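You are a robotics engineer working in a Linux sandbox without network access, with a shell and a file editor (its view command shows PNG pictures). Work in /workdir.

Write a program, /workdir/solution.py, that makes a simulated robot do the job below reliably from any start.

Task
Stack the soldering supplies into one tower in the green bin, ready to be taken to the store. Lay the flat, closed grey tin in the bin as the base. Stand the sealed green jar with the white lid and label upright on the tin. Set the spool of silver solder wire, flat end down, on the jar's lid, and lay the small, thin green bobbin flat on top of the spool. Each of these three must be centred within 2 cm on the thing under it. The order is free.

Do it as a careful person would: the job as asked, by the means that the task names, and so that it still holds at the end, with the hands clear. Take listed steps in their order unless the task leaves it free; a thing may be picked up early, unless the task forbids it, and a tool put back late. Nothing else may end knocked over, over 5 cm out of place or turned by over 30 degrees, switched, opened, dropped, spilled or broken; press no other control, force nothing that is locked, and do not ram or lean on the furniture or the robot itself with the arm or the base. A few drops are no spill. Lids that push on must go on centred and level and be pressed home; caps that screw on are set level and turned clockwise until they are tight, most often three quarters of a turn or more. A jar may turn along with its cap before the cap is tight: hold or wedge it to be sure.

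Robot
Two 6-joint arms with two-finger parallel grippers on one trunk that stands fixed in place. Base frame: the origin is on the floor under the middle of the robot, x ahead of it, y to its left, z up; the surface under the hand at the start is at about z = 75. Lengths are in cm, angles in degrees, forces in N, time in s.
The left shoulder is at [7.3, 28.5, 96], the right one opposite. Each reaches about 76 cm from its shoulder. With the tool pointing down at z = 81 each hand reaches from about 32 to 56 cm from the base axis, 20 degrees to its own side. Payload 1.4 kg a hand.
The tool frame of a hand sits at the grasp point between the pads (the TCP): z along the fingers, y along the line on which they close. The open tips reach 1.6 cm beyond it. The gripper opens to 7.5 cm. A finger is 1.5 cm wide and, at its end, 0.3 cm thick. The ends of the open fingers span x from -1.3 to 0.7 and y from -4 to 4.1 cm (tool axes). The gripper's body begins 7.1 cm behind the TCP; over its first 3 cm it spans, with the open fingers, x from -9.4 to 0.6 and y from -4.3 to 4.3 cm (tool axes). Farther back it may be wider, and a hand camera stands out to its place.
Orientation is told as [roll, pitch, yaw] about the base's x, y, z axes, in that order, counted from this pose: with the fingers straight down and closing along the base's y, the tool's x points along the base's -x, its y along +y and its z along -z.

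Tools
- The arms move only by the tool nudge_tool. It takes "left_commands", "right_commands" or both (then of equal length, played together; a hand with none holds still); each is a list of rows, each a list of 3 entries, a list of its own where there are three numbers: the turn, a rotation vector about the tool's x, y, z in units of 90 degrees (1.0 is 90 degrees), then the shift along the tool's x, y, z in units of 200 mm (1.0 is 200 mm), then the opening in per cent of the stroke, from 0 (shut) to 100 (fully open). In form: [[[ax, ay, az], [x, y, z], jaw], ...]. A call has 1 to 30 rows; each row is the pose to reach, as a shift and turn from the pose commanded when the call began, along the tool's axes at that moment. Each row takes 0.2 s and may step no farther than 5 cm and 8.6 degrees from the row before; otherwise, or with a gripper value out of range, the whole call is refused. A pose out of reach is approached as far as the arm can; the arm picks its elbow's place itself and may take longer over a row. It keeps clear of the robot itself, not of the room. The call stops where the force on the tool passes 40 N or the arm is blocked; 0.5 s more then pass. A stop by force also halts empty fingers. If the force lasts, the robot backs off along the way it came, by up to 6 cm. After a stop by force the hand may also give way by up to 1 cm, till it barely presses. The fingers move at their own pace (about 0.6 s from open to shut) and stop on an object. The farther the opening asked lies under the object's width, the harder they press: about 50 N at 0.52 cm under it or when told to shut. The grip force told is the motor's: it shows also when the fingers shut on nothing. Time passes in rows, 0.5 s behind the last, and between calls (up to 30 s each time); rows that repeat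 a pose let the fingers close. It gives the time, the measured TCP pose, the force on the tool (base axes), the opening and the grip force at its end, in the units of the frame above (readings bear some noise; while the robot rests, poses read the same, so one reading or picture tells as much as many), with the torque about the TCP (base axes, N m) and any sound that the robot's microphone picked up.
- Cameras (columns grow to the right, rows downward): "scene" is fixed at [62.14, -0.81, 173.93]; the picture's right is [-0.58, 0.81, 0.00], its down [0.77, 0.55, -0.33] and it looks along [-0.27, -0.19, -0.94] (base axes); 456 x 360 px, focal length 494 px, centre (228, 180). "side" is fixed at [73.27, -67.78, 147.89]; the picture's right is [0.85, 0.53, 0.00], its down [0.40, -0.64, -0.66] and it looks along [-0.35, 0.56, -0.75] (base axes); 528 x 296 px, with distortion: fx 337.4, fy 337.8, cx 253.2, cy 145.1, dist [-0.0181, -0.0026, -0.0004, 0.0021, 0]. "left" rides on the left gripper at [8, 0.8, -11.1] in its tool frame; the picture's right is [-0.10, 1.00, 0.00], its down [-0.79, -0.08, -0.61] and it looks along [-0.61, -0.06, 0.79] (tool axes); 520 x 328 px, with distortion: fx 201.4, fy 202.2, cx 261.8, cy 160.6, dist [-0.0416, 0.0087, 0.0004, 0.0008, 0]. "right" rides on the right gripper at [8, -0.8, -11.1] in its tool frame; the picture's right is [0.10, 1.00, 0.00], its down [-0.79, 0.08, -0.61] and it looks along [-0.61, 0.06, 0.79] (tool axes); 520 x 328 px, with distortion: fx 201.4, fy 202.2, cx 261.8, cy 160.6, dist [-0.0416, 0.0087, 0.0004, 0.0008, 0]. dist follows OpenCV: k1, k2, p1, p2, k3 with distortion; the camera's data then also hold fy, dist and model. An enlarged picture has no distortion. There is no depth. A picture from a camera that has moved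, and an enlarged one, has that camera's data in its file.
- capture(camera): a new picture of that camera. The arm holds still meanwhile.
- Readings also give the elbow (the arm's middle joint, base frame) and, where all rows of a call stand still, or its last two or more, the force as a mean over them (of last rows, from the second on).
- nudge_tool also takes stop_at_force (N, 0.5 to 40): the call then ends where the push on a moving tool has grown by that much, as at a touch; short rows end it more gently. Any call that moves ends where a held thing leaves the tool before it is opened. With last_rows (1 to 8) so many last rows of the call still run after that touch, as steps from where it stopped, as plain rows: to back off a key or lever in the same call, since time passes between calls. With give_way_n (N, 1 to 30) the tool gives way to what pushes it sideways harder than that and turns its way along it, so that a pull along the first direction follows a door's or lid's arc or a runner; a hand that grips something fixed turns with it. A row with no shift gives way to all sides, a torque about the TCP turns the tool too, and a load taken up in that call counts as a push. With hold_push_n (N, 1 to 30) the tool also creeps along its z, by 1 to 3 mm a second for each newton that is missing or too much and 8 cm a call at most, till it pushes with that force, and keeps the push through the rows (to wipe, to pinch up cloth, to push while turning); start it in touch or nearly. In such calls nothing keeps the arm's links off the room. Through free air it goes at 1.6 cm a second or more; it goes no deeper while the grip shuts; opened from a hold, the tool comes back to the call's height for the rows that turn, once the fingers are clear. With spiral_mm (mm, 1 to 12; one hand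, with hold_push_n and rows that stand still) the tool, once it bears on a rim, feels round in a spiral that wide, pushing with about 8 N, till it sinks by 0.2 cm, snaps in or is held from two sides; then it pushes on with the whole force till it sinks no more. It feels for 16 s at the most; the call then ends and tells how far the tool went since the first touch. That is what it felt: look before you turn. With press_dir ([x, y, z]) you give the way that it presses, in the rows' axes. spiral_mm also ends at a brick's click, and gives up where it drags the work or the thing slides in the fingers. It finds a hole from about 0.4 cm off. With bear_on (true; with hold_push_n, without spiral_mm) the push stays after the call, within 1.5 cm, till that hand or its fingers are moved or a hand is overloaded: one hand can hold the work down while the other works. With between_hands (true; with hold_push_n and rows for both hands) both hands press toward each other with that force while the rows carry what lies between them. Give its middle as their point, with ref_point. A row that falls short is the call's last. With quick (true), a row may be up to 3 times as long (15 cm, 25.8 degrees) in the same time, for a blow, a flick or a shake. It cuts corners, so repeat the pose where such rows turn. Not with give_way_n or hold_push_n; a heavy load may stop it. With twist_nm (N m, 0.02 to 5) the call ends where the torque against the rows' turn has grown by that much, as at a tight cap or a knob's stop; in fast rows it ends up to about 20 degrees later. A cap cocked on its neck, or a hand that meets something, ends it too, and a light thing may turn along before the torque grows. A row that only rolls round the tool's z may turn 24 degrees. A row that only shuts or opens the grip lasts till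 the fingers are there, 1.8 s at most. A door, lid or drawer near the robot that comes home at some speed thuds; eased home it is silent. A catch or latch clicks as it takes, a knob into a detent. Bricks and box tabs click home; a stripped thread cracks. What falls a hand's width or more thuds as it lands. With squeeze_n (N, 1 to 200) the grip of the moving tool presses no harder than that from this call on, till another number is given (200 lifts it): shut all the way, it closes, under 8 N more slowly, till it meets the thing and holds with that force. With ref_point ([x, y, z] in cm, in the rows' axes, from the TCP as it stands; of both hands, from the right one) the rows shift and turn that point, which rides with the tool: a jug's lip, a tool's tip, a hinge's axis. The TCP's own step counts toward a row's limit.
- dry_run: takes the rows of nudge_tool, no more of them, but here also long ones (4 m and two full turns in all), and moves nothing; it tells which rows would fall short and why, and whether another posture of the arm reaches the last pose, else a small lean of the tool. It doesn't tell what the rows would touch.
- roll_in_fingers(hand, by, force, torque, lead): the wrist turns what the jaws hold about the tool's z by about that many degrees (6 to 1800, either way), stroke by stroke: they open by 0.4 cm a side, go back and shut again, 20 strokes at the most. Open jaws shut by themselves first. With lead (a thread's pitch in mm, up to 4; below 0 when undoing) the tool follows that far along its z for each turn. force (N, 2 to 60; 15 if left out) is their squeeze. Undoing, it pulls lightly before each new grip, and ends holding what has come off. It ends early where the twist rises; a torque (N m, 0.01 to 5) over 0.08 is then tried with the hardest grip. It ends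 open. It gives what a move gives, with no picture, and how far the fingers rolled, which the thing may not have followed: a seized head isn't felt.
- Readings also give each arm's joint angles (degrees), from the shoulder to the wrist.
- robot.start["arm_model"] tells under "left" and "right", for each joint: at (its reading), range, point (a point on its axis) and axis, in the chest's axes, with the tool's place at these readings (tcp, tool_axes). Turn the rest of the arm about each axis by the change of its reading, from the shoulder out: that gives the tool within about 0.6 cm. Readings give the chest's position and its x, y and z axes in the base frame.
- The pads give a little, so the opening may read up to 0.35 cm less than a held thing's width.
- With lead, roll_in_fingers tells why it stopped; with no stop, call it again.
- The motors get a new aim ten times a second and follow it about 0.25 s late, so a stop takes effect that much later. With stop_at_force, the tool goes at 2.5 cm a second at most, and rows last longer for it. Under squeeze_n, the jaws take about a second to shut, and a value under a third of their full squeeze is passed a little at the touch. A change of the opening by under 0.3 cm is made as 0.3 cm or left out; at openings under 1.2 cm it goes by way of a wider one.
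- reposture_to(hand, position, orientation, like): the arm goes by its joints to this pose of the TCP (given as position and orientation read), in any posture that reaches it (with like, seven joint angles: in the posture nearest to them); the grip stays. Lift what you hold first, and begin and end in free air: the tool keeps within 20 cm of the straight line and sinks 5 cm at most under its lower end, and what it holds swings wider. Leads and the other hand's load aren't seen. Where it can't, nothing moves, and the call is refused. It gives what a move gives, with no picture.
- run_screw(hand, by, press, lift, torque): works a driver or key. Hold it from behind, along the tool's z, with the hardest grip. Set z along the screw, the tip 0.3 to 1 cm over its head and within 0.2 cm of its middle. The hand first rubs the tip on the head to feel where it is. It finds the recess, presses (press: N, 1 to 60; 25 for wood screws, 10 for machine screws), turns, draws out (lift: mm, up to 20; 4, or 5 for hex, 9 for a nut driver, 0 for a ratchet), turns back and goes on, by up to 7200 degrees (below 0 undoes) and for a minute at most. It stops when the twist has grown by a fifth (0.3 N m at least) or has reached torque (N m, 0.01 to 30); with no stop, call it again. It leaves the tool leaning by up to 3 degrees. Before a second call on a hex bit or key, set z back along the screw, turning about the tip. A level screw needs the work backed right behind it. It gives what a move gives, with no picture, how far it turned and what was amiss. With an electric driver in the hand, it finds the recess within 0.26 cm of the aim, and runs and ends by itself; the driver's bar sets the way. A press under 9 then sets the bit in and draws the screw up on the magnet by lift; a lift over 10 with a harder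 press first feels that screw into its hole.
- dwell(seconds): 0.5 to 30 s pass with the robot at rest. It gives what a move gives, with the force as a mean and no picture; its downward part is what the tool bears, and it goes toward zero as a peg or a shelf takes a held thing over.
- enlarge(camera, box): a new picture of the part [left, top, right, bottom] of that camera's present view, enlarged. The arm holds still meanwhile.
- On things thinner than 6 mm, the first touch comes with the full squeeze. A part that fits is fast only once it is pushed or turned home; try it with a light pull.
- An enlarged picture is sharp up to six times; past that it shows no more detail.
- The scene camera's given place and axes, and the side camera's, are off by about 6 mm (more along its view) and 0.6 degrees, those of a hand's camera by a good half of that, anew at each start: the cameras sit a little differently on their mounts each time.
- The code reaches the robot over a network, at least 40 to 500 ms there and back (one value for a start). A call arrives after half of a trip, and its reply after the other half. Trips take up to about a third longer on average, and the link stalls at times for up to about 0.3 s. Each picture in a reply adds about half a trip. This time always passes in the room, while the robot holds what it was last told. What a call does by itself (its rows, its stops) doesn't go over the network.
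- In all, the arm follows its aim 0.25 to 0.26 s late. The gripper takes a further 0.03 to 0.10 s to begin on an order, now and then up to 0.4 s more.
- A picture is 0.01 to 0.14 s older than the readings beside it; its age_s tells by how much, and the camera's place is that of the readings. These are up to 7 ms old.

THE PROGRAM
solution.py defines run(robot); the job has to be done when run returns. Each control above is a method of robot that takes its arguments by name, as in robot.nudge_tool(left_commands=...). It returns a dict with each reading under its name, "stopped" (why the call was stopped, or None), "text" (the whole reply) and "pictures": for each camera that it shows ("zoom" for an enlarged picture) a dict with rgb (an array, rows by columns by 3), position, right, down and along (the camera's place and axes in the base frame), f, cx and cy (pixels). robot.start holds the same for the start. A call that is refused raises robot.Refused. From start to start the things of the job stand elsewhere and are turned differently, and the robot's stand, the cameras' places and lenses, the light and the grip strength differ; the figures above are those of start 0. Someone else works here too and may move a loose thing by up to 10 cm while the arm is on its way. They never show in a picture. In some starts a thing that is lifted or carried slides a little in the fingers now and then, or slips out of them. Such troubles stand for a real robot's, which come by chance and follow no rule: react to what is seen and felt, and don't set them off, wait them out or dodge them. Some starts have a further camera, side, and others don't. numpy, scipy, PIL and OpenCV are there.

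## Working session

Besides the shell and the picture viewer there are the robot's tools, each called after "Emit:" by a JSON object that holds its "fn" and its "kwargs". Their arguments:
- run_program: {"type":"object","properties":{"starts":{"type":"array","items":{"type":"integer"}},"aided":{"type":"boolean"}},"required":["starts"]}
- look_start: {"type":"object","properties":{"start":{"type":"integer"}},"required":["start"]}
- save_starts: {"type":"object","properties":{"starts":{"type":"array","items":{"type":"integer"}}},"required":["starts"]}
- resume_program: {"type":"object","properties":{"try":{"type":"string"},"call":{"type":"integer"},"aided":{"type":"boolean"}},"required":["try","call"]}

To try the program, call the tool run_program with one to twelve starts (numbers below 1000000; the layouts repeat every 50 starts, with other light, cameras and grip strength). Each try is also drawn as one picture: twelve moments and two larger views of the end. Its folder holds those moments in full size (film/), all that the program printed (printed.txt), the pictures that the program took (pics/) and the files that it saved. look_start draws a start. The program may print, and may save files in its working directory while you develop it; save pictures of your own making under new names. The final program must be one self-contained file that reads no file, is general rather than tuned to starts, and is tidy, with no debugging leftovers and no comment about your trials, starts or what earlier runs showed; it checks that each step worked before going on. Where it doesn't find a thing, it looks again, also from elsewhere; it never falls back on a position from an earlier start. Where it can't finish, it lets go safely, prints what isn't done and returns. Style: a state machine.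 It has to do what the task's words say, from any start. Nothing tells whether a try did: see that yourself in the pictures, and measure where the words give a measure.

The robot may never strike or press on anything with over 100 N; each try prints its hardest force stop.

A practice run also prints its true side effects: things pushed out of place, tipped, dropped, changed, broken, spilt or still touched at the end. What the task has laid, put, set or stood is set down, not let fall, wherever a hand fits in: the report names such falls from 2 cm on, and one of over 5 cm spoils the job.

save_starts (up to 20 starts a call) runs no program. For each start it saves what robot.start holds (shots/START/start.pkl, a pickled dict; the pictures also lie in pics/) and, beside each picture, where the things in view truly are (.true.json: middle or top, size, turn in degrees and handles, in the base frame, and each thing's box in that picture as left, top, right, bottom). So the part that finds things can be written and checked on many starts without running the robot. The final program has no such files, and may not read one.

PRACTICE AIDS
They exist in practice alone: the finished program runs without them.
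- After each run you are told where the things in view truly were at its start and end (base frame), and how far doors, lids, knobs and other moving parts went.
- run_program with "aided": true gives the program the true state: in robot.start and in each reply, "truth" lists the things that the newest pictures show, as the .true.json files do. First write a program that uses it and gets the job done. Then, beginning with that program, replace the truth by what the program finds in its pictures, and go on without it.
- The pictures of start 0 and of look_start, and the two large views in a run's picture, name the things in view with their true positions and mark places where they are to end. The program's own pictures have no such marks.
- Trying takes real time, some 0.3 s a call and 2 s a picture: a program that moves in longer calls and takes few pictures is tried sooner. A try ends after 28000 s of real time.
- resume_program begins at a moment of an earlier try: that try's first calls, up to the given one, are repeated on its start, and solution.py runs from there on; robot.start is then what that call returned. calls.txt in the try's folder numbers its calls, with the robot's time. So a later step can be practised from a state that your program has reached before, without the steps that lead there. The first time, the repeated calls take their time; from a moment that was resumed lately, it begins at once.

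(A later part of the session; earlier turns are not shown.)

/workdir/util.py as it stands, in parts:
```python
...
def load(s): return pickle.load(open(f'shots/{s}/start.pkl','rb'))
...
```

```bash
cd /workdir && cat src/h_job.py
```

```text
# ---------------------------------------------------------------------------
# The job, as a state machine
# ---------------------------------------------------------------------------

OFF_CENTRE, OFF_CENTRE_LADEN = 1.5, 1.8  # a thing farther off the middle of the one under it is set down again
FIXED_CAMERA_DOUBT = (0.7, 0.6)
SWEEP = [(45, 25), (62, 20), (32, 12), (50, -5), (42, 42), (60, 40)]  # places to look at, y toward a hand's own side
MOST_ATTEMPTS, WINDING_UP = 50, 10  # moves and mishaps allowed for the job, and then for leaving it in order


class State(enum.Enum):
    SURVEY = enum.auto()
    CHOOSE = enum.auto()
    APPROACH = enum.auto()
    GRASP = enum.auto()
    CARRY = enum.auto()
    SET_DOWN = enum.auto()
    RAKE = enum.auto()
    SLIDE = enum.auto()
    CHECK = enum.auto()
    INSPECT = enum.auto()
    RECOVER = enum.auto()
    FINISH = enum.auto()


class Job:
    """Each state is the method of its name, which returns the next state."""

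    def __init__(self, robot):
        self.robot = robot
        self.hands = [Hand(robot, "left"), Hand(robot, "right")]
        self.bench = Bench(self.hands)
        self.fixed_cameras = [name for name in ("scene", "side") if name in robot.start["pictures"]]
        self.tints = {}
        self.move, self.level = None, 0
        self.bin_way = np.zeros(3)  # how far the robot has slid the bin
        self.attempts, self.mishaps_of_move = 0, 0

    def run(self):
        state = State.SURVEY
        while state is not State.FINISH and self.attempts < MOST_ATTEMPTS + WINDING_UP:
            try:
                state = getattr(self, state.name.lower())()
            except (Trouble, self.robot.Refused) as trouble:
                print(f"{state.name}: {trouble}")
                self.attempts += 1
                self.mishaps_of_move += 1
                state = State.RECOVER
        self.finish()

    # -- what is known --------------------------------------------------------

    @property
    def things(self):
        return self.bench.things

    def missing(self):
        return [shape for shape in [BIN, *TOWER] if shape not in self.things]

    def height(self):
        """How many things stand properly in the tower."""
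        for level, shape in enumerate(TOWER):
            if shape not in self.things or not self.bench.in_bin(self.things[shape].place):
                return level
            place = self.things[shape].place
            off = np.hypot(*(place - self.things[TOWER[level - 1]].place)[:2]) if level else 0.0
            if abs(place[2] - tower_z(level)) > 0.2 or off > (OFF_CENTRE_LADEN if self.bench.over(shape) else OFF_CENTRE):
                return level
        return len(TOWER)

    def strayed(self, move, way, turn):
        """Whether a move's thing is no longer where the move was planned for."""
        pose = self.things[move.shape].pose
        turned = move.shape in (TIN, BIN) and abs(move.shape.turn_to(pose, move.origin)) > turn
        return turned or gap_between(pose, move.origin)[0] > way or self.height() != self.level

    # -- looking --------------------------------------------------------------

    def blank_arms(self, view, hands):
        corners = unit(grid([-1, 0, 1], [-1, 0, 1], [-1, 0, 1]))
        for hand in hands:
            for centre, radius in zip(*hand.spheres()):
                if radius > 0.6 and local(view.pose, centre)[2] > radius:
                    view.blank(centre + radius * corners, 1)

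    def look_from_above(self):
        """Looks with the fixed cameras, which only overrule a hand's camera where a thing has clearly moved."""
        exact = {shape: body for shape, body in self.things.items() if body.doubt < 0.4}
        views = [View(self.robot.capture(camera=camera)["pictures"][camera]) for camera in self.fixed_cameras]
        for view in views:
            self.blank_arms(view, self.hands)
        self.bench.find_furniture(views)
        confirmed = []
        for view in views:
            seen, _ = self.bench.observe(view, FIXED_CAMERA_DOUBT, view.eye, [BIN, TRAY, *TOWER])
            confirmed += [shape for shape, body in seen.items() if body.confirmed]
        for shape, body in exact.items():
            if gap_between(body.pose, self.things[shape].pose)[0] < 2.0:
                self.things[shape] = body
        return confirmed

    def look(self, hand, seek=()):
        """Takes a picture with a hand's camera, and learns from it where the hand, its load and the things are."""
        view = hand.view(self.tints.get(hand))
        self.tints[hand] = view.tint
        held = [hand.examine_load(view)] if hand.load else []
        for body in held:
            body.pose = hand.pose @ hand.grip
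        view.pose = hand.pose @ view.pose
        self.blank_arms(view, [other for other in self.hands if other is not hand])
        seen, twist = self.bench.observe(view, hand.doubt, hand.pose[:3, 3], seek, held)
        if any(body.confirmed for body in seen.values()):
            hand.correct(twist)
        return [shape for shape, body in seen.items() if body.confirmed]

    def look_over(self, hand, place):
        """Looks from high up at the bench round a place."""
        bearing, distance = hand.bearing(place), np.hypot(*(place - hand.base)[:2])
        over = hand.base + np.clip(distance - 5, 27, 47) * heading(bearing) - 8 * UP
        self.use(hand)
        self.go(hand, self.bench.vantage(hand, spots_at(over, bearing, 8 + 20 * ramp(distance, 45, 70)), 4))
        return self.look(hand, [BIN, TRAY, *TOWER])

    def look_for(self, hand, shape):
        """Makes sure of a thing from where the hand is, else from above; what is not to be seen is forgotten."""
        if shape not in self.look(hand, [shape]) and shape not in self.look_over(hand, self.things[shape].place):
            del self.things[shape]
            raise Trouble(f"the {shape.name} is not where it was expected")

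    # -- moving ---------------------------------------------------------------

    def go(self, hand, spot):
        route = self.bench.route(hand, spot)
        if route is None:
            hand.bad_spots.append(spot)
            raise Trouble(f"no clear way for the {hand.name} hand")
        hand.follow(route, 2.0 if hand.load else 3.0)

    def park(self, hand):
        if not hand.parked:
            self.go(hand, spots_at([26, 50 * hand.side, 95], 35 * hand.side, 5))
            hand.parked = True

    def use(self, hand):
        for other in self.hands:
            if other is not hand:
                self.park(other)

    def lower(self, hand, spot, heights):
        """Comes down over a spot in stages, each of which makes up for what the last fell short."""
        for height in heights:
            hand.go_on(displaced(spot, height * UP), 0.9)
            if hand.pose[2, 3] > spot[2] + height + 2.0:
                hand.bad_spots.append(spot)
                raise Trouble(f"something holds the {hand.name} hand up")

    def let_go(self, hand, shape):
        hand.load = None
        hand.set_jaws(opening_for(shape))
        hand.shift((lift_over(shape, BENCH_Z) + 0.5) * UP)

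    # -- states ---------------------------------------------------------------

    def survey(self):
        """Finds the bin and the things, and each hand's errors against them."""
        for hand in sorted(self.hands, key=lambda hand: -hand.side * hand.pose[1, 3]):
            self.park(hand)
        self.look_from_above()
        for hand in self.hands:
            if hand.checked_at is None:
                places = [body.place for shape, body in self.things.items() if shape is not TRAY]
                self.look_over(hand, np.mean(places or [[50, 0, BENCH_Z]], axis=0))
        for hand, (x, y) in itertools.product(self.hands[::-1], SWEEP):
            if self.missing() or hand.checked_at is None or hand.mount is None:
                self.look_over(hand, np.array([x, y * hand.side, BENCH_Z]))
        return State.CHOOSE

    def choose(self):
        """Plans the next move."""
        if BIN in self.missing():
            return State.FINISH
        self.attempts += 1
        self.move, self.level, self.mishaps_of_move = None, self.height(), 0
        if self.attempts < MOST_ATTEMPTS and self.level < len(TOWER) and TOWER[self.level] in self.things:
            home = self.things[BIN].place - self.bin_way
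            self.move = self.bench.prepare_site(self.level, home) or self.bench.next_move(self.level)
        if not self.move and np.linalg.norm(self.bin_way) > BIN_PLAY:
            self.move = cheapest(self.bench.slide(short * unit(self.bin_way) - self.bin_way) for short in (0, 1, 2.2))
        if not self.move:
            return State.INSPECT
        print(f"{self.move.hand.name} hand, {self.move.shape.name}: {self.move.purpose.value}")
        return State.APPROACH

    def approach(self):
        """Brings the hand over the thing and checks that it is still there."""
        move, hand = self.move, self.move.hand
        self.use(hand)
        hand.jaw = opening_for(move.shape)
        self.go(hand, self.bench.vantage(hand, move.take, lift_over(move.shape, move.origin[2, 3]) + 3))
        self.look_for(hand, move.shape)
        if self.strayed(move, 0.8, 6):
            return State.CHOOSE
        return {Purpose.RAKE: State.RAKE, Purpose.SLIDE: State.SLIDE}.get(move.purpose, State.GRASP)

    def reach(self, lift):
        """Comes down to the move's first spot with one more look on the way; False if the thing has moved."""
        move, hand = self.move, self.move.hand

        def spot():
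            pose = self.things[move.shape].pose
            if move.shape not in (TIN, BIN):
                pose = upright(pose[:3, 3], yaw_of(move.origin))
            return spot_of(pose @ inverse(move.origin) @ tool_pose(move.take))

        self.go(hand, displaced(spot(), (lift + 1.0) * UP))
        self.lower(hand, spot(), [lift - 0.3])
        if move.shape not in self.look(hand, [move.shape]) and move.purpose is not Purpose.RAKE:
            raise Trouble(f"the {move.shape.name} is not under the hand")
        if self.strayed(move, 1.4, 10):
            return False
        self.lower(hand, spot(), [lift - 0.7, 0.6, 0.0])
        return True

    def grasp(self):
        """Takes the thing and lifts it."""
        hand, shape = self.move.hand, self.move.shape
        lift = lift_over(shape, self.move.origin[2, 3])
        if not self.reach(lift):
            return State.CHOOSE
        hand.set_jaws(0.0)
        if abs(hand.opening - shape.width + 0.1) > 0.5:
            raise Trouble(f"the jaws shut to {hand.opening:.1f} cm, which is not the {shape.name}'s width")
        pose = self.things.pop(shape).pose
        yaw = yaw_of(pose) + (wrap(spot_of(hand.pose)[3] - yaw_of(pose), 180) if shape is TIN else 0)
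        hand.load, hand.grip = shape, inverse(hand.pose) @ upright(pose[:3, 3], yaw)
        hand.grip[1, 3] = 0.0
        hand.shift((max(lift if self.bench.in_bin(pose[:3, 3]) else 0, 2.5) + 0.5) * UP)
        return State.CARRY

    def leaving_spot(self):
        """Where to leave the load, by the latest news of the tower."""
        move = self.move
        if move.purpose is Purpose.STACK:
            targets = self.bench.targets(TOWER.index(move.shape))[0]
            move.target = min(targets, key=lambda pose: np.dot(gap_between(pose, move.target), [1, 0.1]), default=move.target)
        spot = self.bench.leaving_spot(move)
        if spot is None:
            raise Trouble(f"no room to set the {move.shape.name} down")
        return spot

    def carry(self):
        """Brings the load over its target."""
        move, hand = self.move, self.move.hand
        self.go(hand, self.bench.vantage(hand, self.leaving_spot(), 4.5 + move.shape.tip))
        self.look(hand)
        return State.SET_DOWN

    def set_down(self):
        """Lowers the load till it is borne, and lets go."""
        move, hand, shape = self.move, self.move.hand, self.move.shape
        lift = lift_over(TIN, move.target[2, 3])
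        self.go(hand, displaced(self.leaving_spot(), (lift + 0.5) * UP))
        self.lower(hand, self.leaving_spot(), [lift - 1.0])
        self.look(hand)
        spot = self.leaving_spot()
        self.lower(hand, spot, [lift - 1.4, 1.5, 0.3] if lift > 3 else [0.9, 0.3])
        above = hand.bear_down(spot)
        if abs(above) > 0.9:
            raise Trouble(f"the {shape.name} came to rest {above:+.1f} cm from the height expected")
        pose = hand.pose @ hand.grip
        self.things[shape] = Body(shape, upright([*pose[:2, 3], move.target[2, 3]], yaw_of(pose)), 0.4)
        self.let_go(hand, shape)
        return State.CHECK

    def rake(self):
        """Pushes the tin with the shut fingers."""
        move, hand = self.move, self.move.hand
        hand.set_jaws(0.0)
        if not self.reach(lift_over(TIN, BENCH_Z)):
            return State.CHOOSE
        way = (move.leave - move.take)[:3]
        hand.go_on(displaced(spot_of(hand.pose), way + 0.6 * unit(way)), 0.6)
        self.things[TIN] = Body(TIN, move.target, 1.5)
        hand.shift(4 * UP)
        return State.CHECK

    def slide(self):
        """Slides the bin, with whatever is in it, by its wall."""
        move, hand = self.move, self.move.hand
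        if not self.reach(lift_over(BIN, BENCH_Z)):
            return State.CHOOSE
        hand.set_jaws(0.0)
        if not 0.15 < hand.opening < BIN.width + 0.5:
            raise Trouble("the jaws did not shut on the bin's wall")
        start, way = spot_of(hand.pose), (move.leave - move.take)[:3]
        try:
            for shift in (1.5 * unit(way), 0.7 * way, way):
                hand.go_on(displaced(start, shift), 0.4)
        finally:
            done = (hand.pose[:3, 3] - start[:3]) * [1, 1, 0]
            self.bin_way += done
            self.bench.things = self.bench.after(BIN, shifted(self.things[BIN].pose, done)).things
            self.things[BIN].doubt = 0.8
        self.let_go(hand, BIN)
        return State.CHECK

    def check(self):
        """Backs off and sees where the thing has come to lie."""
        move, hand = self.move, self.move.hand
        hand.jaw = STROKE
        spot = spots_at(move.leave[:3], move.leave[3], min(move.leave[4], 30), 0.7 * move.leave[5])
        self.go(hand, self.bench.vantage(hand, spot, lift_over(move.shape, move.target[2, 3]) + 4))
        self.look_for(hand, move.shape)
        return State.CHOOSE

    def inspect(self):
        """With both hands clear, looks whether the tower is still as it was left."""
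        for hand in self.hands:
            self.park(hand)
        top = TOWER[self.level - 1]
        if top not in self.look_from_above() and self.level:
            place = self.things[top].place
            hand = min(self.hands, key=lambda hand: np.linalg.norm(place - hand.base))
            self.go(hand, self.bench.vantage(hand, spots_at(place, hand.bearing(place), 20), top.height + 7))
            self.look_for(hand, top)
        return State.FINISH if self.height() == self.level else State.CHOOSE

    def recover(self):
        """Gets the hands clear after a mishap; a load that is still held goes on, or else onto the bench."""
        readings = self.robot.dwell(seconds=1.5)
        for hand in (hand for hand in self.hands if not hand.parked):
            hand.take_readings(readings)
            if not hand.holding:
                hand.load = None
                hand.set_jaws(min(hand.opening + 2, STROKE))
            hand.follow(self.bench.way_out(hand), 1.0)
            if not hand.load:
                hand.set_jaws(STROKE)
            self.look(hand, [shape for shape in TOWER if shape is not hand.load])
            if hand.load:
                if self.mishaps_of_move > 1 or self.attempts >= MOST_ATTEMPTS:
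                    self.move = self.bench.put_away(self.move) or self.move
                return State.CARRY
        return State.SURVEY

    def finish(self):
        """Leaves the hands empty and clear, and tells what is not done."""
        for hand in self.hands:
            if hand.holding:
                with contextlib.suppress(Trouble, self.robot.Refused):
                    hand.play([shifted(hand.aim, (BENCH_Z - hand.aim[2, 3]) * UP)], 0.4, stop_at_force=8)
            with contextlib.suppress(Trouble, self.robot.Refused):
                if hand.load:
                    self.let_go(hand, hand.load)
                self.park(hand)
        for shape in self.missing():
            print(f"Not found: the {shape.name}.")
        for shape in TOWER[self.height():]:
            print(f"Not done: the {shape.name} is not in its place in the tower.")
        if np.linalg.norm(self.bin_way) > BIN_PLAY:
            print("Not done: the bin is not back in its place.")
        if self.height() == len(TOWER):
            print("The tower stands in the bin.")


def run(robot):
    Job(robot).run()
```

```bash
cd /workdir && sed -n 150,260p src/e_plan.py; cat src/x_debug.py; cat src/x_exp5.py; cat t_plan.py; cat sm.sh
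```

```text
        radii[rest] += 0.4
        gaps = [slack[within], 2 * (centres[:, rest, 2] - radii[rest] - BENCH_Z).min(1)]
        gaps += [(solid.distance(centres[:, rest]) - radii[rest]).min(1) - 0.3 for solid in self.furniture.solids]
        for shape, body in self.things.items():
            part = rest if shape in touching else slice(None)
            gaps.append(gap_to(body, centres[:, part], radii[part]) + (0.6 if shape in touching else -0.15))
        slack[within] = np.min(gaps, axis=0)
        return slack

    def strain(self, hand, spots, shifts, opening, touching=()):
        """The cost of using each spot at all the given shifts from it; endless where one is not possible."""
        slack = np.full(len(spots), 9.0)
        for shift in shifts:
            alive = slack > 0
            slack[alive] = np.minimum(slack[alive], self.slack(hand, displaced(spots, shift)[alive], opening, touching))
        roll = Posture(hand.base, tool_pose(spots)).roll
        cost = ((spots[:, 4] - 20) / 22) ** 2 + (roll / 65) ** 2 + 1.5 * np.maximum(2.0 - slack, 0) ** 2
        for spot in hand.bad_spots:
            cost += 5 * np.exp(-((wrap(spots - spot) * SPOT_WEIGHTS) ** 2).sum(1) / 25)
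        return np.where(slack > 0, cost + (0.4 if hand.parked else 0.0), np.inf)

    # -- taking and leaving ---------------------------------------------------

    def grip_strain(self, hand, shape, spots, place):
        lift = lift_over(shape, place[2])
        shifts = [part * lift * UP for part in ((0, 1, 0.5) if lift > 3 else (0, 1))]
        return self.without(shape).strain(hand, spots, shifts, opening_for(shape), self.under(place))

    def grips(self, hand, shape, poses, **options):
        """For each pose of a thing and each way to hold it: the best spot's cost, and that spot."""
        spots, cost = grip_spots(hand, shape, poses, **options)
        cost = cost + self.grip_strain(hand, shape, spots.reshape(-1, 6), poses[0, :3, 3]).reshape(spots.shape[:3])
        return cost.min(2), np.take_along_axis(spots, cost.argmin(2)[..., None, None], 2)[:, :, 0]

    def transfer(self, purpose, shape, targets, extra, **options):
        """The best way to take a thing from where it is to one of the targets, each of which has an extra cost."""
        moves, origin = [], self.things[shape].pose
        for hand in self.hands:
            take_cost, take = self.grips(hand, shape, origin[None])
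            if np.isfinite(take_cost).any() and len(targets):
                leave_cost, leave = self.grips(hand, shape, targets, **options)
                cost = take_cost + leave_cost + extra[:, None]
                i, way = np.unravel_index(cost.argmin(), cost.shape)
                moves.append(Move(cost[i, way], purpose, hand, shape, take[0, way], leave[i, way], origin, targets[i]))
        return cheapest(moves)

    def leaving_spot(self, move):
        """The spot that sets the load, as it now sits in the fingers, level on its target; or None."""
        hand, place = move.hand, move.target[:3, 3]
        if self.without(*self.under(place)).room_round(move.shape, move.target[None])[0] < 0:
            return None
        turn, tilt = grid([0, -5, 5] if move.shape is TIN else [0, -12, 12, -24, 24], np.arange(-21, 22, 1.5)).T
        spots = spots_at(np.zeros(3), move.leave[3] + turn, spot_of(inverse(hand.grip))[4] + tilt)
        spots[:, :3] = place - (tool_pose(spots) @ hand.grip)[:, :3, 3]
        for margin in (0.0, 0.7):
            cost = self.grip_strain(hand, move.shape, displaced(spots, margin * UP), place)
            cost += (tilt / 2.5) ** 2 + (turn / turn.max()) ** 2
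            if np.isfinite(cost).any():
                return spots[cost.argmin()]
        return None

    # -- the tower's site -----------------------------------------------------

    def building_cost(self, places, level):
        """The cost of setting down everything from a level up, for a tower at each place."""
        bare = self.without(*TOWER)
        total = np.zeros(len(places))
        for level in range(level, len(TOWER)):
            poses = upright(np.column_stack([places[:, :2], np.full(len(places), tower_z(level))]))
            costs = [bare.grips(hand, TOWER[level], poses, turns=[-30, 0, 30])[0] for hand in self.hands]
            total += np.min(costs, (0, 2))
        return total

    def targets(self, level):
        """Poses at which the thing of a level may be left, and what each costs for the rest of the tower."""
        if level:
            return upright([*self.things[TOWER[level - 1]].place[:2], tower_z(level)])[None], np.zeros(1)
        offsets, yaws = grid([-3.4, -1.7, 0], [-2.2, 0, 2.2], [BIN.floor]), np.arange(-60.0, 61, 10)
        poses = upright(offsets[:, None], yaws)
        corners = carry(poses, grid([-5, 5], [-2.75, 2.75], [0]))
        room = (BIN.inner - abs(corners[..., :2])).min((2, 3))
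        later = self.building_cost(carry(self.things[BIN].pose, offsets), 1) + 0.08 * dot(offsets, offsets)
        cost = later[:, None] + 2.5 * np.maximum(1.8 - room, 0) ** 2
        usable = (room > 0.7) & np.isfinite(cost)
        return self.things[BIN].pose @ poses[usable], cost[usable]

    def leaving_costs(self, level):
        """For each hand and each way to hold the thing of a level, the cost of building on from there."""
        targets, later = self.targets(level)
        if not len(targets):
            return np.full((len(self.hands), 1), np.inf)
        return np.array([(self.grips(hand, TOWER[level], targets)[0] + later[:, None]).min(0) for hand in self.hands])

    def stack(self, level):
        targets, later = self.targets(level)
        return self.transfer(Purpose.STACK, TOWER[level], targets, later - min(later, default=0))

    def site_cost(self, level):
        if level:
            return self.building_cost(self.things[TOWER[level - 1]].place[None], level)[0]
        return self.without(*TOWER).leaving_costs(0).min()

    def bin_shift(self, level, home):
        """Where to slide the bin so that the tower is within easy reach; None if it is well where it is."""
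        best_cost, best = self.site_cost(level) - (12 if level else 7), None
        pose = self.things[BIN].pose
        for pull, aside in [(3.0, 0), (2.6, 1.5), (2.6, -1.5), *grid([6, 9, 12, 15], [0, 3, -3])]:
            shift = np.array([-pull, aside, 0.0])
            cost = 0.25 * np.linalg.norm(shift) + (5 if np.linalg.norm(pose[:3, 3] + shift - home) > BIN_PLAY else 0)
            if cost < best_cost and pose[0, 3] - pull - 12 > self.furniture.front and self.without(*TOWER).slide(shift):
                cost += 1.5 * len(self.in_bins_way(shift)) + self.after(BIN, shifted(pose, shift)).site_cost(level)


import pickle, time, traceback
np.set_printoptions(precision=2, suppress=True, linewidth=200)
_NAMES={TIN:'desiccant tin',JAR:'cold paste jar',SPOOL:'solder spool',BOBBIN:'solder wick bobbin',BIN:'green pass bin'}
class _Rob:
    def __init__(s,r): s.r=r;s.start=r.start;s.Refused=r.Refused;s.n=0;s.log=[('start',{},r.start)];s.last=r.start;s.t=0
    def __getattr__(s,k):
        def f(**kw):
            s.n+=1;out=getattr(s.r,k)(**kw);s.log.append((k,kw,out));s.last=out;s.t=out.get('t',s.t)
            if k=='nudge_tool' and (out['stopped'] or any(w in out['text'] for w in ('short','reach','command'))): print('   TEXT',out['text'].split('right_elbow')[-1][25:500].replace('\n',' / '))
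            return out
        return f
def _wrap(cls,name,post):
    f=getattr(cls,name)
    def g(self,*a,**k):
        out=f(self,*a,**k);post(self,out,*a,**k);return out
    setattr(cls,name,g)
_OBS=[]
def _obs(self,out,view,doubt,pivot,seek=(),extra=()):
    seen,tw=out;T={t['name']:t for t in _R.last.get('truth') or []};o=[]
    for s,b in seen.items():
        if b.shown>0.05:
            t=T.get(_NAMES.get(s));e=''
            if t and s in self.things: e=' e%+.1f,%+.1f'%tuple(self.things[s].place[:2]-t.get('centre',t.get('top'))[:2])
            o.append('%s%s m%.2f s%.1f%s'%(s.name[:3],'' if b.confirmed else '?',b.match,b.shown,e))
    for b in extra:
        t=T.get(_NAMES.get(b.shape));p=b.pose
        o.append('HELD m%.2f tilt%.0f'%(b.match,tilt_of(p))+(' e%+.1f,%+.1f,%+.1f'%tuple(Body(b.shape,p).middle-t['centre']-[0,0,.15*(b.shape is JAR)])+' tt%s'%t.get('tilt') if t else ''))
    print('  #%d look'%_R.n,tw[:3].round(1),np.degrees(tw[3:]).round(1),' | '.join(o))
    _OBS.append((_R.n,view.pose.copy(),np.packbits(view.clear>.5),[(b.shape.name,b.pose,b.confirmed) for b in [*seen.values(),*extra]]))
_wrap(Bench,'observe',_obs)
def _fol(self,out,spots,pace,**k):
    g=np.atleast_2d(spots);e=twist_between(tool_pose(g[-1]),self.pose);l=twist_between(self.read,self.aim)
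    print('  #%d %s to(%d)'%(_R.n,self.name[0],len(g)),g[-1].round(1),'err',e[:3].round(1),'%.1f'%np.degrees(np.linalg.norm(e[3:])),'lead',l[:3].round(1),np.degrees(l[3:]).round(1))
_wrap(Hand,'follow',_fol);_wrap(Hand,'go_on',_fol)
_wrap(Hand,'bear_down',lambda s,o,p:print('  #%d down'%_R.n,(s.pose[:3,3]-p[:3]).round(2),(spot_of(s.pose)-p)[3:].round(1)))
_wrap(Hand,'set_jaws',lambda s,o,w:print('  #%d jaws %.1f -> %.2f F%s z%.2f'%(_R.n,w,s.opening,_R.last[s.name+'_finger_force'],s.pose[2,3])))
def _st(name):
    def p(self,out):
        x=''
        if name=='survey': x=' front %.1f '%self.bench.furniture.front+' '.join('%s%s'%(s.name[:3],b.place.round(1)) for s,b in self.things.items())+' mounts '+str([None if h.mount is None else h.mount[:3,3].round(2).tolist() for h in self.hands])
        if name=='choose' and self.move: x=' cost %.1f take %s leave %s'%(self.move.cost,self.move.take.round(0),self.move.leave.round(0))
        if name in('check','inspect'): x=' '.join(' %s%s'%(s.name[:3],b.place.round(1)) for s,b in self.things.items() if s in TOWER and (b.place[2]>75.1 or s is getattr(self.move,'shape',0)))
        if x or out in (State.CHOOSE,): print('[%s -> %s] t=%.0f cpu=%.0f%s'%(name,out.name,_R.t,time.process_time(),x))
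    _wrap(Job,name,p)
for _s in State:
    if _s is not State.FINISH: _st(_s.name.lower())
def run(robot):
    global _R
    _R=_Rob(robot)
    try:
        with open('debug.txt','w',buffering=1) as f,contextlib.redirect_stdout(f): Job(_R).run()
    finally:
        print(''.join(l for l in open('debug.txt') if l[:3].isupper() and l[0]!='[' or l.startswith(('Not','The'))),end='')
        pickle.dump((_R.log,_OBS),open('log.pkl','wb'))
def run(robot):
    global _R
    _R=_Rob(robot);j=Job(_R);rng=np.random.default_rng(0);out=[]
    with open('debug.txt','w') as f,contextlib.redirect_stdout(f):
      for h in sorted(j.hands, key=lambda hand: -hand.side * hand.pose[1, 3]): j.park(h)
      j.look_from_above();L=Layout(j.hands,j.bench.furniture,{})
      for h in j.hands:
        for y0 in (-8,15):
          j.use(h);p=np.array([32,y0*h.side,92.]);j.go(h,spots_at(p,h.bearing(p),10))
          n=3000;P=np.column_stack([rng.uniform(19,32,n),(y0+rng.uniform(-8,25,n))*h.side,rng.uniform(76.3,86,n)])
          S=spots_at(P,h.bearing(P)+rng.uniform(-105,105,n),rng.uniform(-10,45,n))
          c,r=Posture(h.base,tool_pose(S)).spheres(h.side,7.5);gap=(L.furniture.solids[3].distance(c)-r).min(1)
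          ok=np.flatnonzero((L.slack(h,S,7.5)>0)&(gap<6))[:110]
          for i in ok:
              jaw=rng.choice([100,87,57,0]);st=inverse(h.aim)@tool_pose(np.array([[*(S[i,:2]+[4,0]),92,*S[i,3:]],S[i]]))
              rows=[[(t/90).tolist(),(s[:3,3]/20).tolist(),int(jaw)] for t,s in zip(Rotation.from_matrix(st[:,:3,:3]).as_rotvec(degrees=True),st)]
              o=robot.dry_run(**{h.name+'_commands':rows});out.append((h.side,h.base,S[i],jaw,{k:v for k,v in o.items() if k!='pictures'}))
    pickle.dump(out,open('dry.pkl','wb'));print(len(out),out[0][-1])
from dev import *
import sys
E=pickle.load(open('edge.pkl','rb'))
class FH:
    parked=False;bad_spots=[]
    def __init__(s,n): s.name=n;s.side=1 if n=='left' else -1;s.base=np.array([6,30.*s.side,96]);s.load=None;s.opening=7.5
    def bearing(s,p): d=p-s.base;return np.degrees(np.arctan2(d[...,1],d[...,0]))
def layout(s):
    P=tposes(truth(s));th={k:Body(k,p) for k,p in P.items()};th[TRAY]=Body(TRAY,upright(th[BIN].place+[-5,35,0],-83))
    return Layout([FH('left'),FH('right')],Furniture(round(E[s][0]/5)*5),th)
def sim(L):
    home=L.things[BIN].place.copy();level=0;out=[]
    for _ in range(14):
        th=L.things
        if level==4:
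            d=home-th[BIN].place
            if np.linalg.norm(d)>BIN_PLAY: m=L.slide(d*(1-2.5/np.linalg.norm(d)));out.append('back %s l%d c%.0f'%(m.hand.name[0],m.take[4],m.cost) if m else 'NOBACK')
            break
        m=L.prepare_site(level,home) or L.next_move(level)
        if not m: out.append('FAIL');break
        d=m.target[:3,3]-th[m.shape].place
        out.append('%s%s %s l%d%s c%.0f'%('' if m.purpose is Purpose.STACK else m.purpose.name+'(%d,%d) '%(d[0],d[1]),m.shape.name[:3],m.hand.name[0],m.take[4],' b%d'%m.take[5] if m.take[5] else '',m.cost))
        L=L.after(m.shape,m.target);level+=m.purpose is Purpose.STACK
    return out
def one(s):
    t=time.time();out=sim(layout(s));return '%d %.0fs '%(s,time.time()-t)+'|'.join(out)
if __name__=='__main__':
  import multiprocessing as mp
  for o in mp.Pool(2).imap(one,list(map(int,sys.argv[1:])) or range(50)): print(o,flush=True)
#!/bin/sh
# summary of runs: sm.sh 011 [start]
for d in runs/$1_start${2:-*}; do echo "== $d"; grep -vE "^  #|^\[(check|inspect)" $d/debug.txt | sed -E 's/ +/ /g; s/\. / /g; s/\.\]/]/g; s/\[choose -> APPROACH\] //; s/ cpu=[0-9]+//; s/ hand,//; s/set it on the tower/STACK/; s/put it down at a better place/RELAY/; s/push it to where it can be gripped/RAKE/; s/slide it along the bench/SLIDE/' | awk '/(STACK|RELAY|RAKE|SLIDE)$/{printf "%s ",$0;next}{print}' | cut -c1-${W:-210}; done
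```

```bash
cd /workdir && cat src/a_geom.py && python3 - <<'E'
import pickle,re,collections
d=pickle.load(open('runs/015_start61/dry.pkl','rb'))
c=collections.Counter()
for side,base,spot,jaw,r in d:
    t=re.sub(r'[-\d.]+','#',r['text'])
    c[t]+=1
for t,n in c.most_common(): print(n,t)
E
```

```text
"""Stacks the tin, the jar, the spool and the bobbin into one tower in the green bin.

The things are found by fitting their known shapes to the pictures, which also tell where the hands truly are.
A planner picks each move from the layout as last seen, and a state machine carries it out and checks it.
"""
import contextlib
import dataclasses
import enum
import functools
import itertools

import cv2
import numpy as np
from scipy.sparse.csgraph import dijkstra
from scipy.spatial.distance import cdist
from scipy.spatial.transform import Rotation

# ---------------------------------------------------------------------------
# Geometry (cm, degrees; poses are 4 x 4 matrices in the base frame)
# ---------------------------------------------------------------------------

BENCH_Z = 75.0
UP = np.array([0.0, 0.0, 1.0])
TWIST_UNITS = np.repeat([1.0, np.pi / 180], 3)


def unit(v):
    return v / np.maximum(np.linalg.norm(v, axis=-1, keepdims=True), 1e-9)


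def dot(a, b):
    return (a * b).sum(-1)


def wrap(angle, period=360.0):
    return (angle + period / 2) % period - period / 2


def ramp(x, low, high):
    return np.clip((x - low) / (high - low), 0.0, 1.0)


def heading(yaw):
    a = np.radians(yaw)
    return np.stack([np.cos(a), np.sin(a), np.zeros_like(a)], -1)


def frame(x, y, z, origin):
    """Pose(s) from three axes and an origin."""
    top = np.stack(np.broadcast_arrays(x, y, z, origin), -1)
    pose = np.zeros(top.shape[:-2] + (4, 4))
    pose[..., :3, :] = top
    pose[..., 3, 3] = 1.0
    return pose


def upright(origin, yaw=0.0):
    yaw = np.asarray(yaw, float)
    return frame(heading(yaw), heading(yaw + 90), UP, np.asarray(origin, float))


def spots_at(places, yaw, lean, bank=0.0):
    """Spots: tool poses told as [x, y, z, yaw, lean, bank].

    The fingers lean out along yaw and bank out to the left of it; with no bank the jaws are level.
    """
    return np.stack(np.broadcast_arrays(*np.moveaxis(np.asarray(places, float), -1, 0), wrap(yaw), lean, bank), -1)


def tool_pose(spot):
    spot = np.asarray(spot, float)
    lean, bank = np.radians(spot[..., 4:5]), np.radians(spot[..., 5:6])
    ahead = heading(spot[..., 3])
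    y = np.cos(bank) * heading(spot[..., 3] + 90) + np.sin(bank) * UP
    z = np.sin(lean) * ahead - np.cos(lean) * np.cross(ahead, y)
    return frame(np.cross(y, z), y, z, spot[..., :3])


def spot_of(pose):
    y, z = pose[:3, 1], pose[:3, 2]
    yaw = np.degrees(np.arctan2(-y[0], y[1]))
    lean = np.degrees(np.arctan2(z @ heading(yaw), -z @ np.cross(heading(yaw), y)))
    return spots_at(pose[:3, 3], yaw, lean, np.degrees(np.arcsin(y[2])))


def yaw_of(pose):
    return np.degrees(np.arctan2(pose[..., 1, 0], pose[..., 0, 0]))


def tilt_of(pose):
    return np.degrees(np.arccos(np.clip(pose[2, 2], -1, 1)))


def inverse(pose):
    return np.linalg.inv(pose)


def carry(pose, points):
    """Points (n x 3) taken through one pose or a stack of poses."""
    return points @ np.swapaxes(pose[..., :3, :3], -1, -2) + pose[..., None, :3, 3]


def local(pose, points):
    return (points - pose[:3, 3]) @ pose[:3, :3]


def shifted(pose, shift):
    pose = pose.copy()
    pose[..., :3, 3] += shift
    return pose


def nudged(twist, pivot):
    """The motion that shifts by twist[:3] and turns by twist[3:] (radians) about a pivot."""
    motion = np.eye(4)
    motion[:3, :3] = Rotation.from_rotvec(twist[3:]).as_matrix()
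    motion[:3, 3] = twist[:3] + pivot - motion[:3, :3] @ pivot
    return motion


def turn_between(a, b):
    """Rotation vector (degrees, base axes) that takes a's axes to b's."""
    return Rotation.from_matrix(b[:3, :3] @ a[:3, :3].T).as_rotvec(degrees=True)


def gap_between(a, b):
    return np.linalg.norm(b[:3, 3] - a[:3, 3]), np.linalg.norm(turn_between(a, b))


def twist_between(a, b):
    return np.r_[b[:3, 3] - a[:3, 3], np.radians(turn_between(a, b))]


def twisted(pose, twist):
    return nudged(twist, pose[:3, 3]) @ pose


def grid(*axes):
    return np.stack(np.meshgrid(*axes, indexing="ij"), -1).reshape(-1, len(axes)).astype(float)
355 every row is in reach
23 left hand would fall short: row # (row #: the arm would meet the robot's body; short by # cm and # degrees; no clear posture reaches the last pose from here; it does with the tool turned by [#, #, #] degrees about the base axes)
23 right hand would fall short: row # (row #: the arm would meet the robot's body; short by # cm and # degrees; no clear posture reaches the last pose from here; it does with the tool turned by [#, #, #] degrees about the base axes)
14 right hand would fall short: row # (row #: the arm would meet the robot's body; short by # cm and # degrees; no clear posture reaches the last pose from here)
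8 left hand would fall short: row # (row #: the arm would meet the robot's body; short by # cm and # degrees; no clear posture reaches the last pose from here)
7 right hand would fall short: row # (row #: joint # at its end (# is at the shoulder); short by # cm and # degrees; another posture of the arm reaches the last pose)
3 left hand would fall short: row # (row #: joint # at its end (# is at the shoulder); short by # cm and # degrees; another posture of the arm reaches the last pose)
2 right hand would fall short: row #, # (row #: joint # at its end (# is at the shoulder); short by # cm and # degrees; another posture of the arm reaches the last pose)
1 left hand would fall short: row #, # (row #: joint # at its end (# is at the shoulder); short by # cm and # degrees; another posture of the arm reaches the last pose)
1 left hand would fall short: row #, # (row #: joint # at its end (# is at the shoulder); short by # cm and # degrees; no clear posture reaches the last pose from here; it does with the tool turned by [#, #, #] degrees about the base axes)
1 left hand would fall short: row # (row #: the arm would meet the robot's body; short by # cm and # degrees; another posture of the arm reaches the last pose)
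1 right hand would fall short: row #, # (row #: joint # at its end (# is at the shoulder); short by # cm and # degrees; no clear posture reaches the last pose from here)
1 right hand would fall short: row # (row #: the arm would meet the robot's body; short by # cm and # degrees; another posture of the arm reaches the last pose)
```

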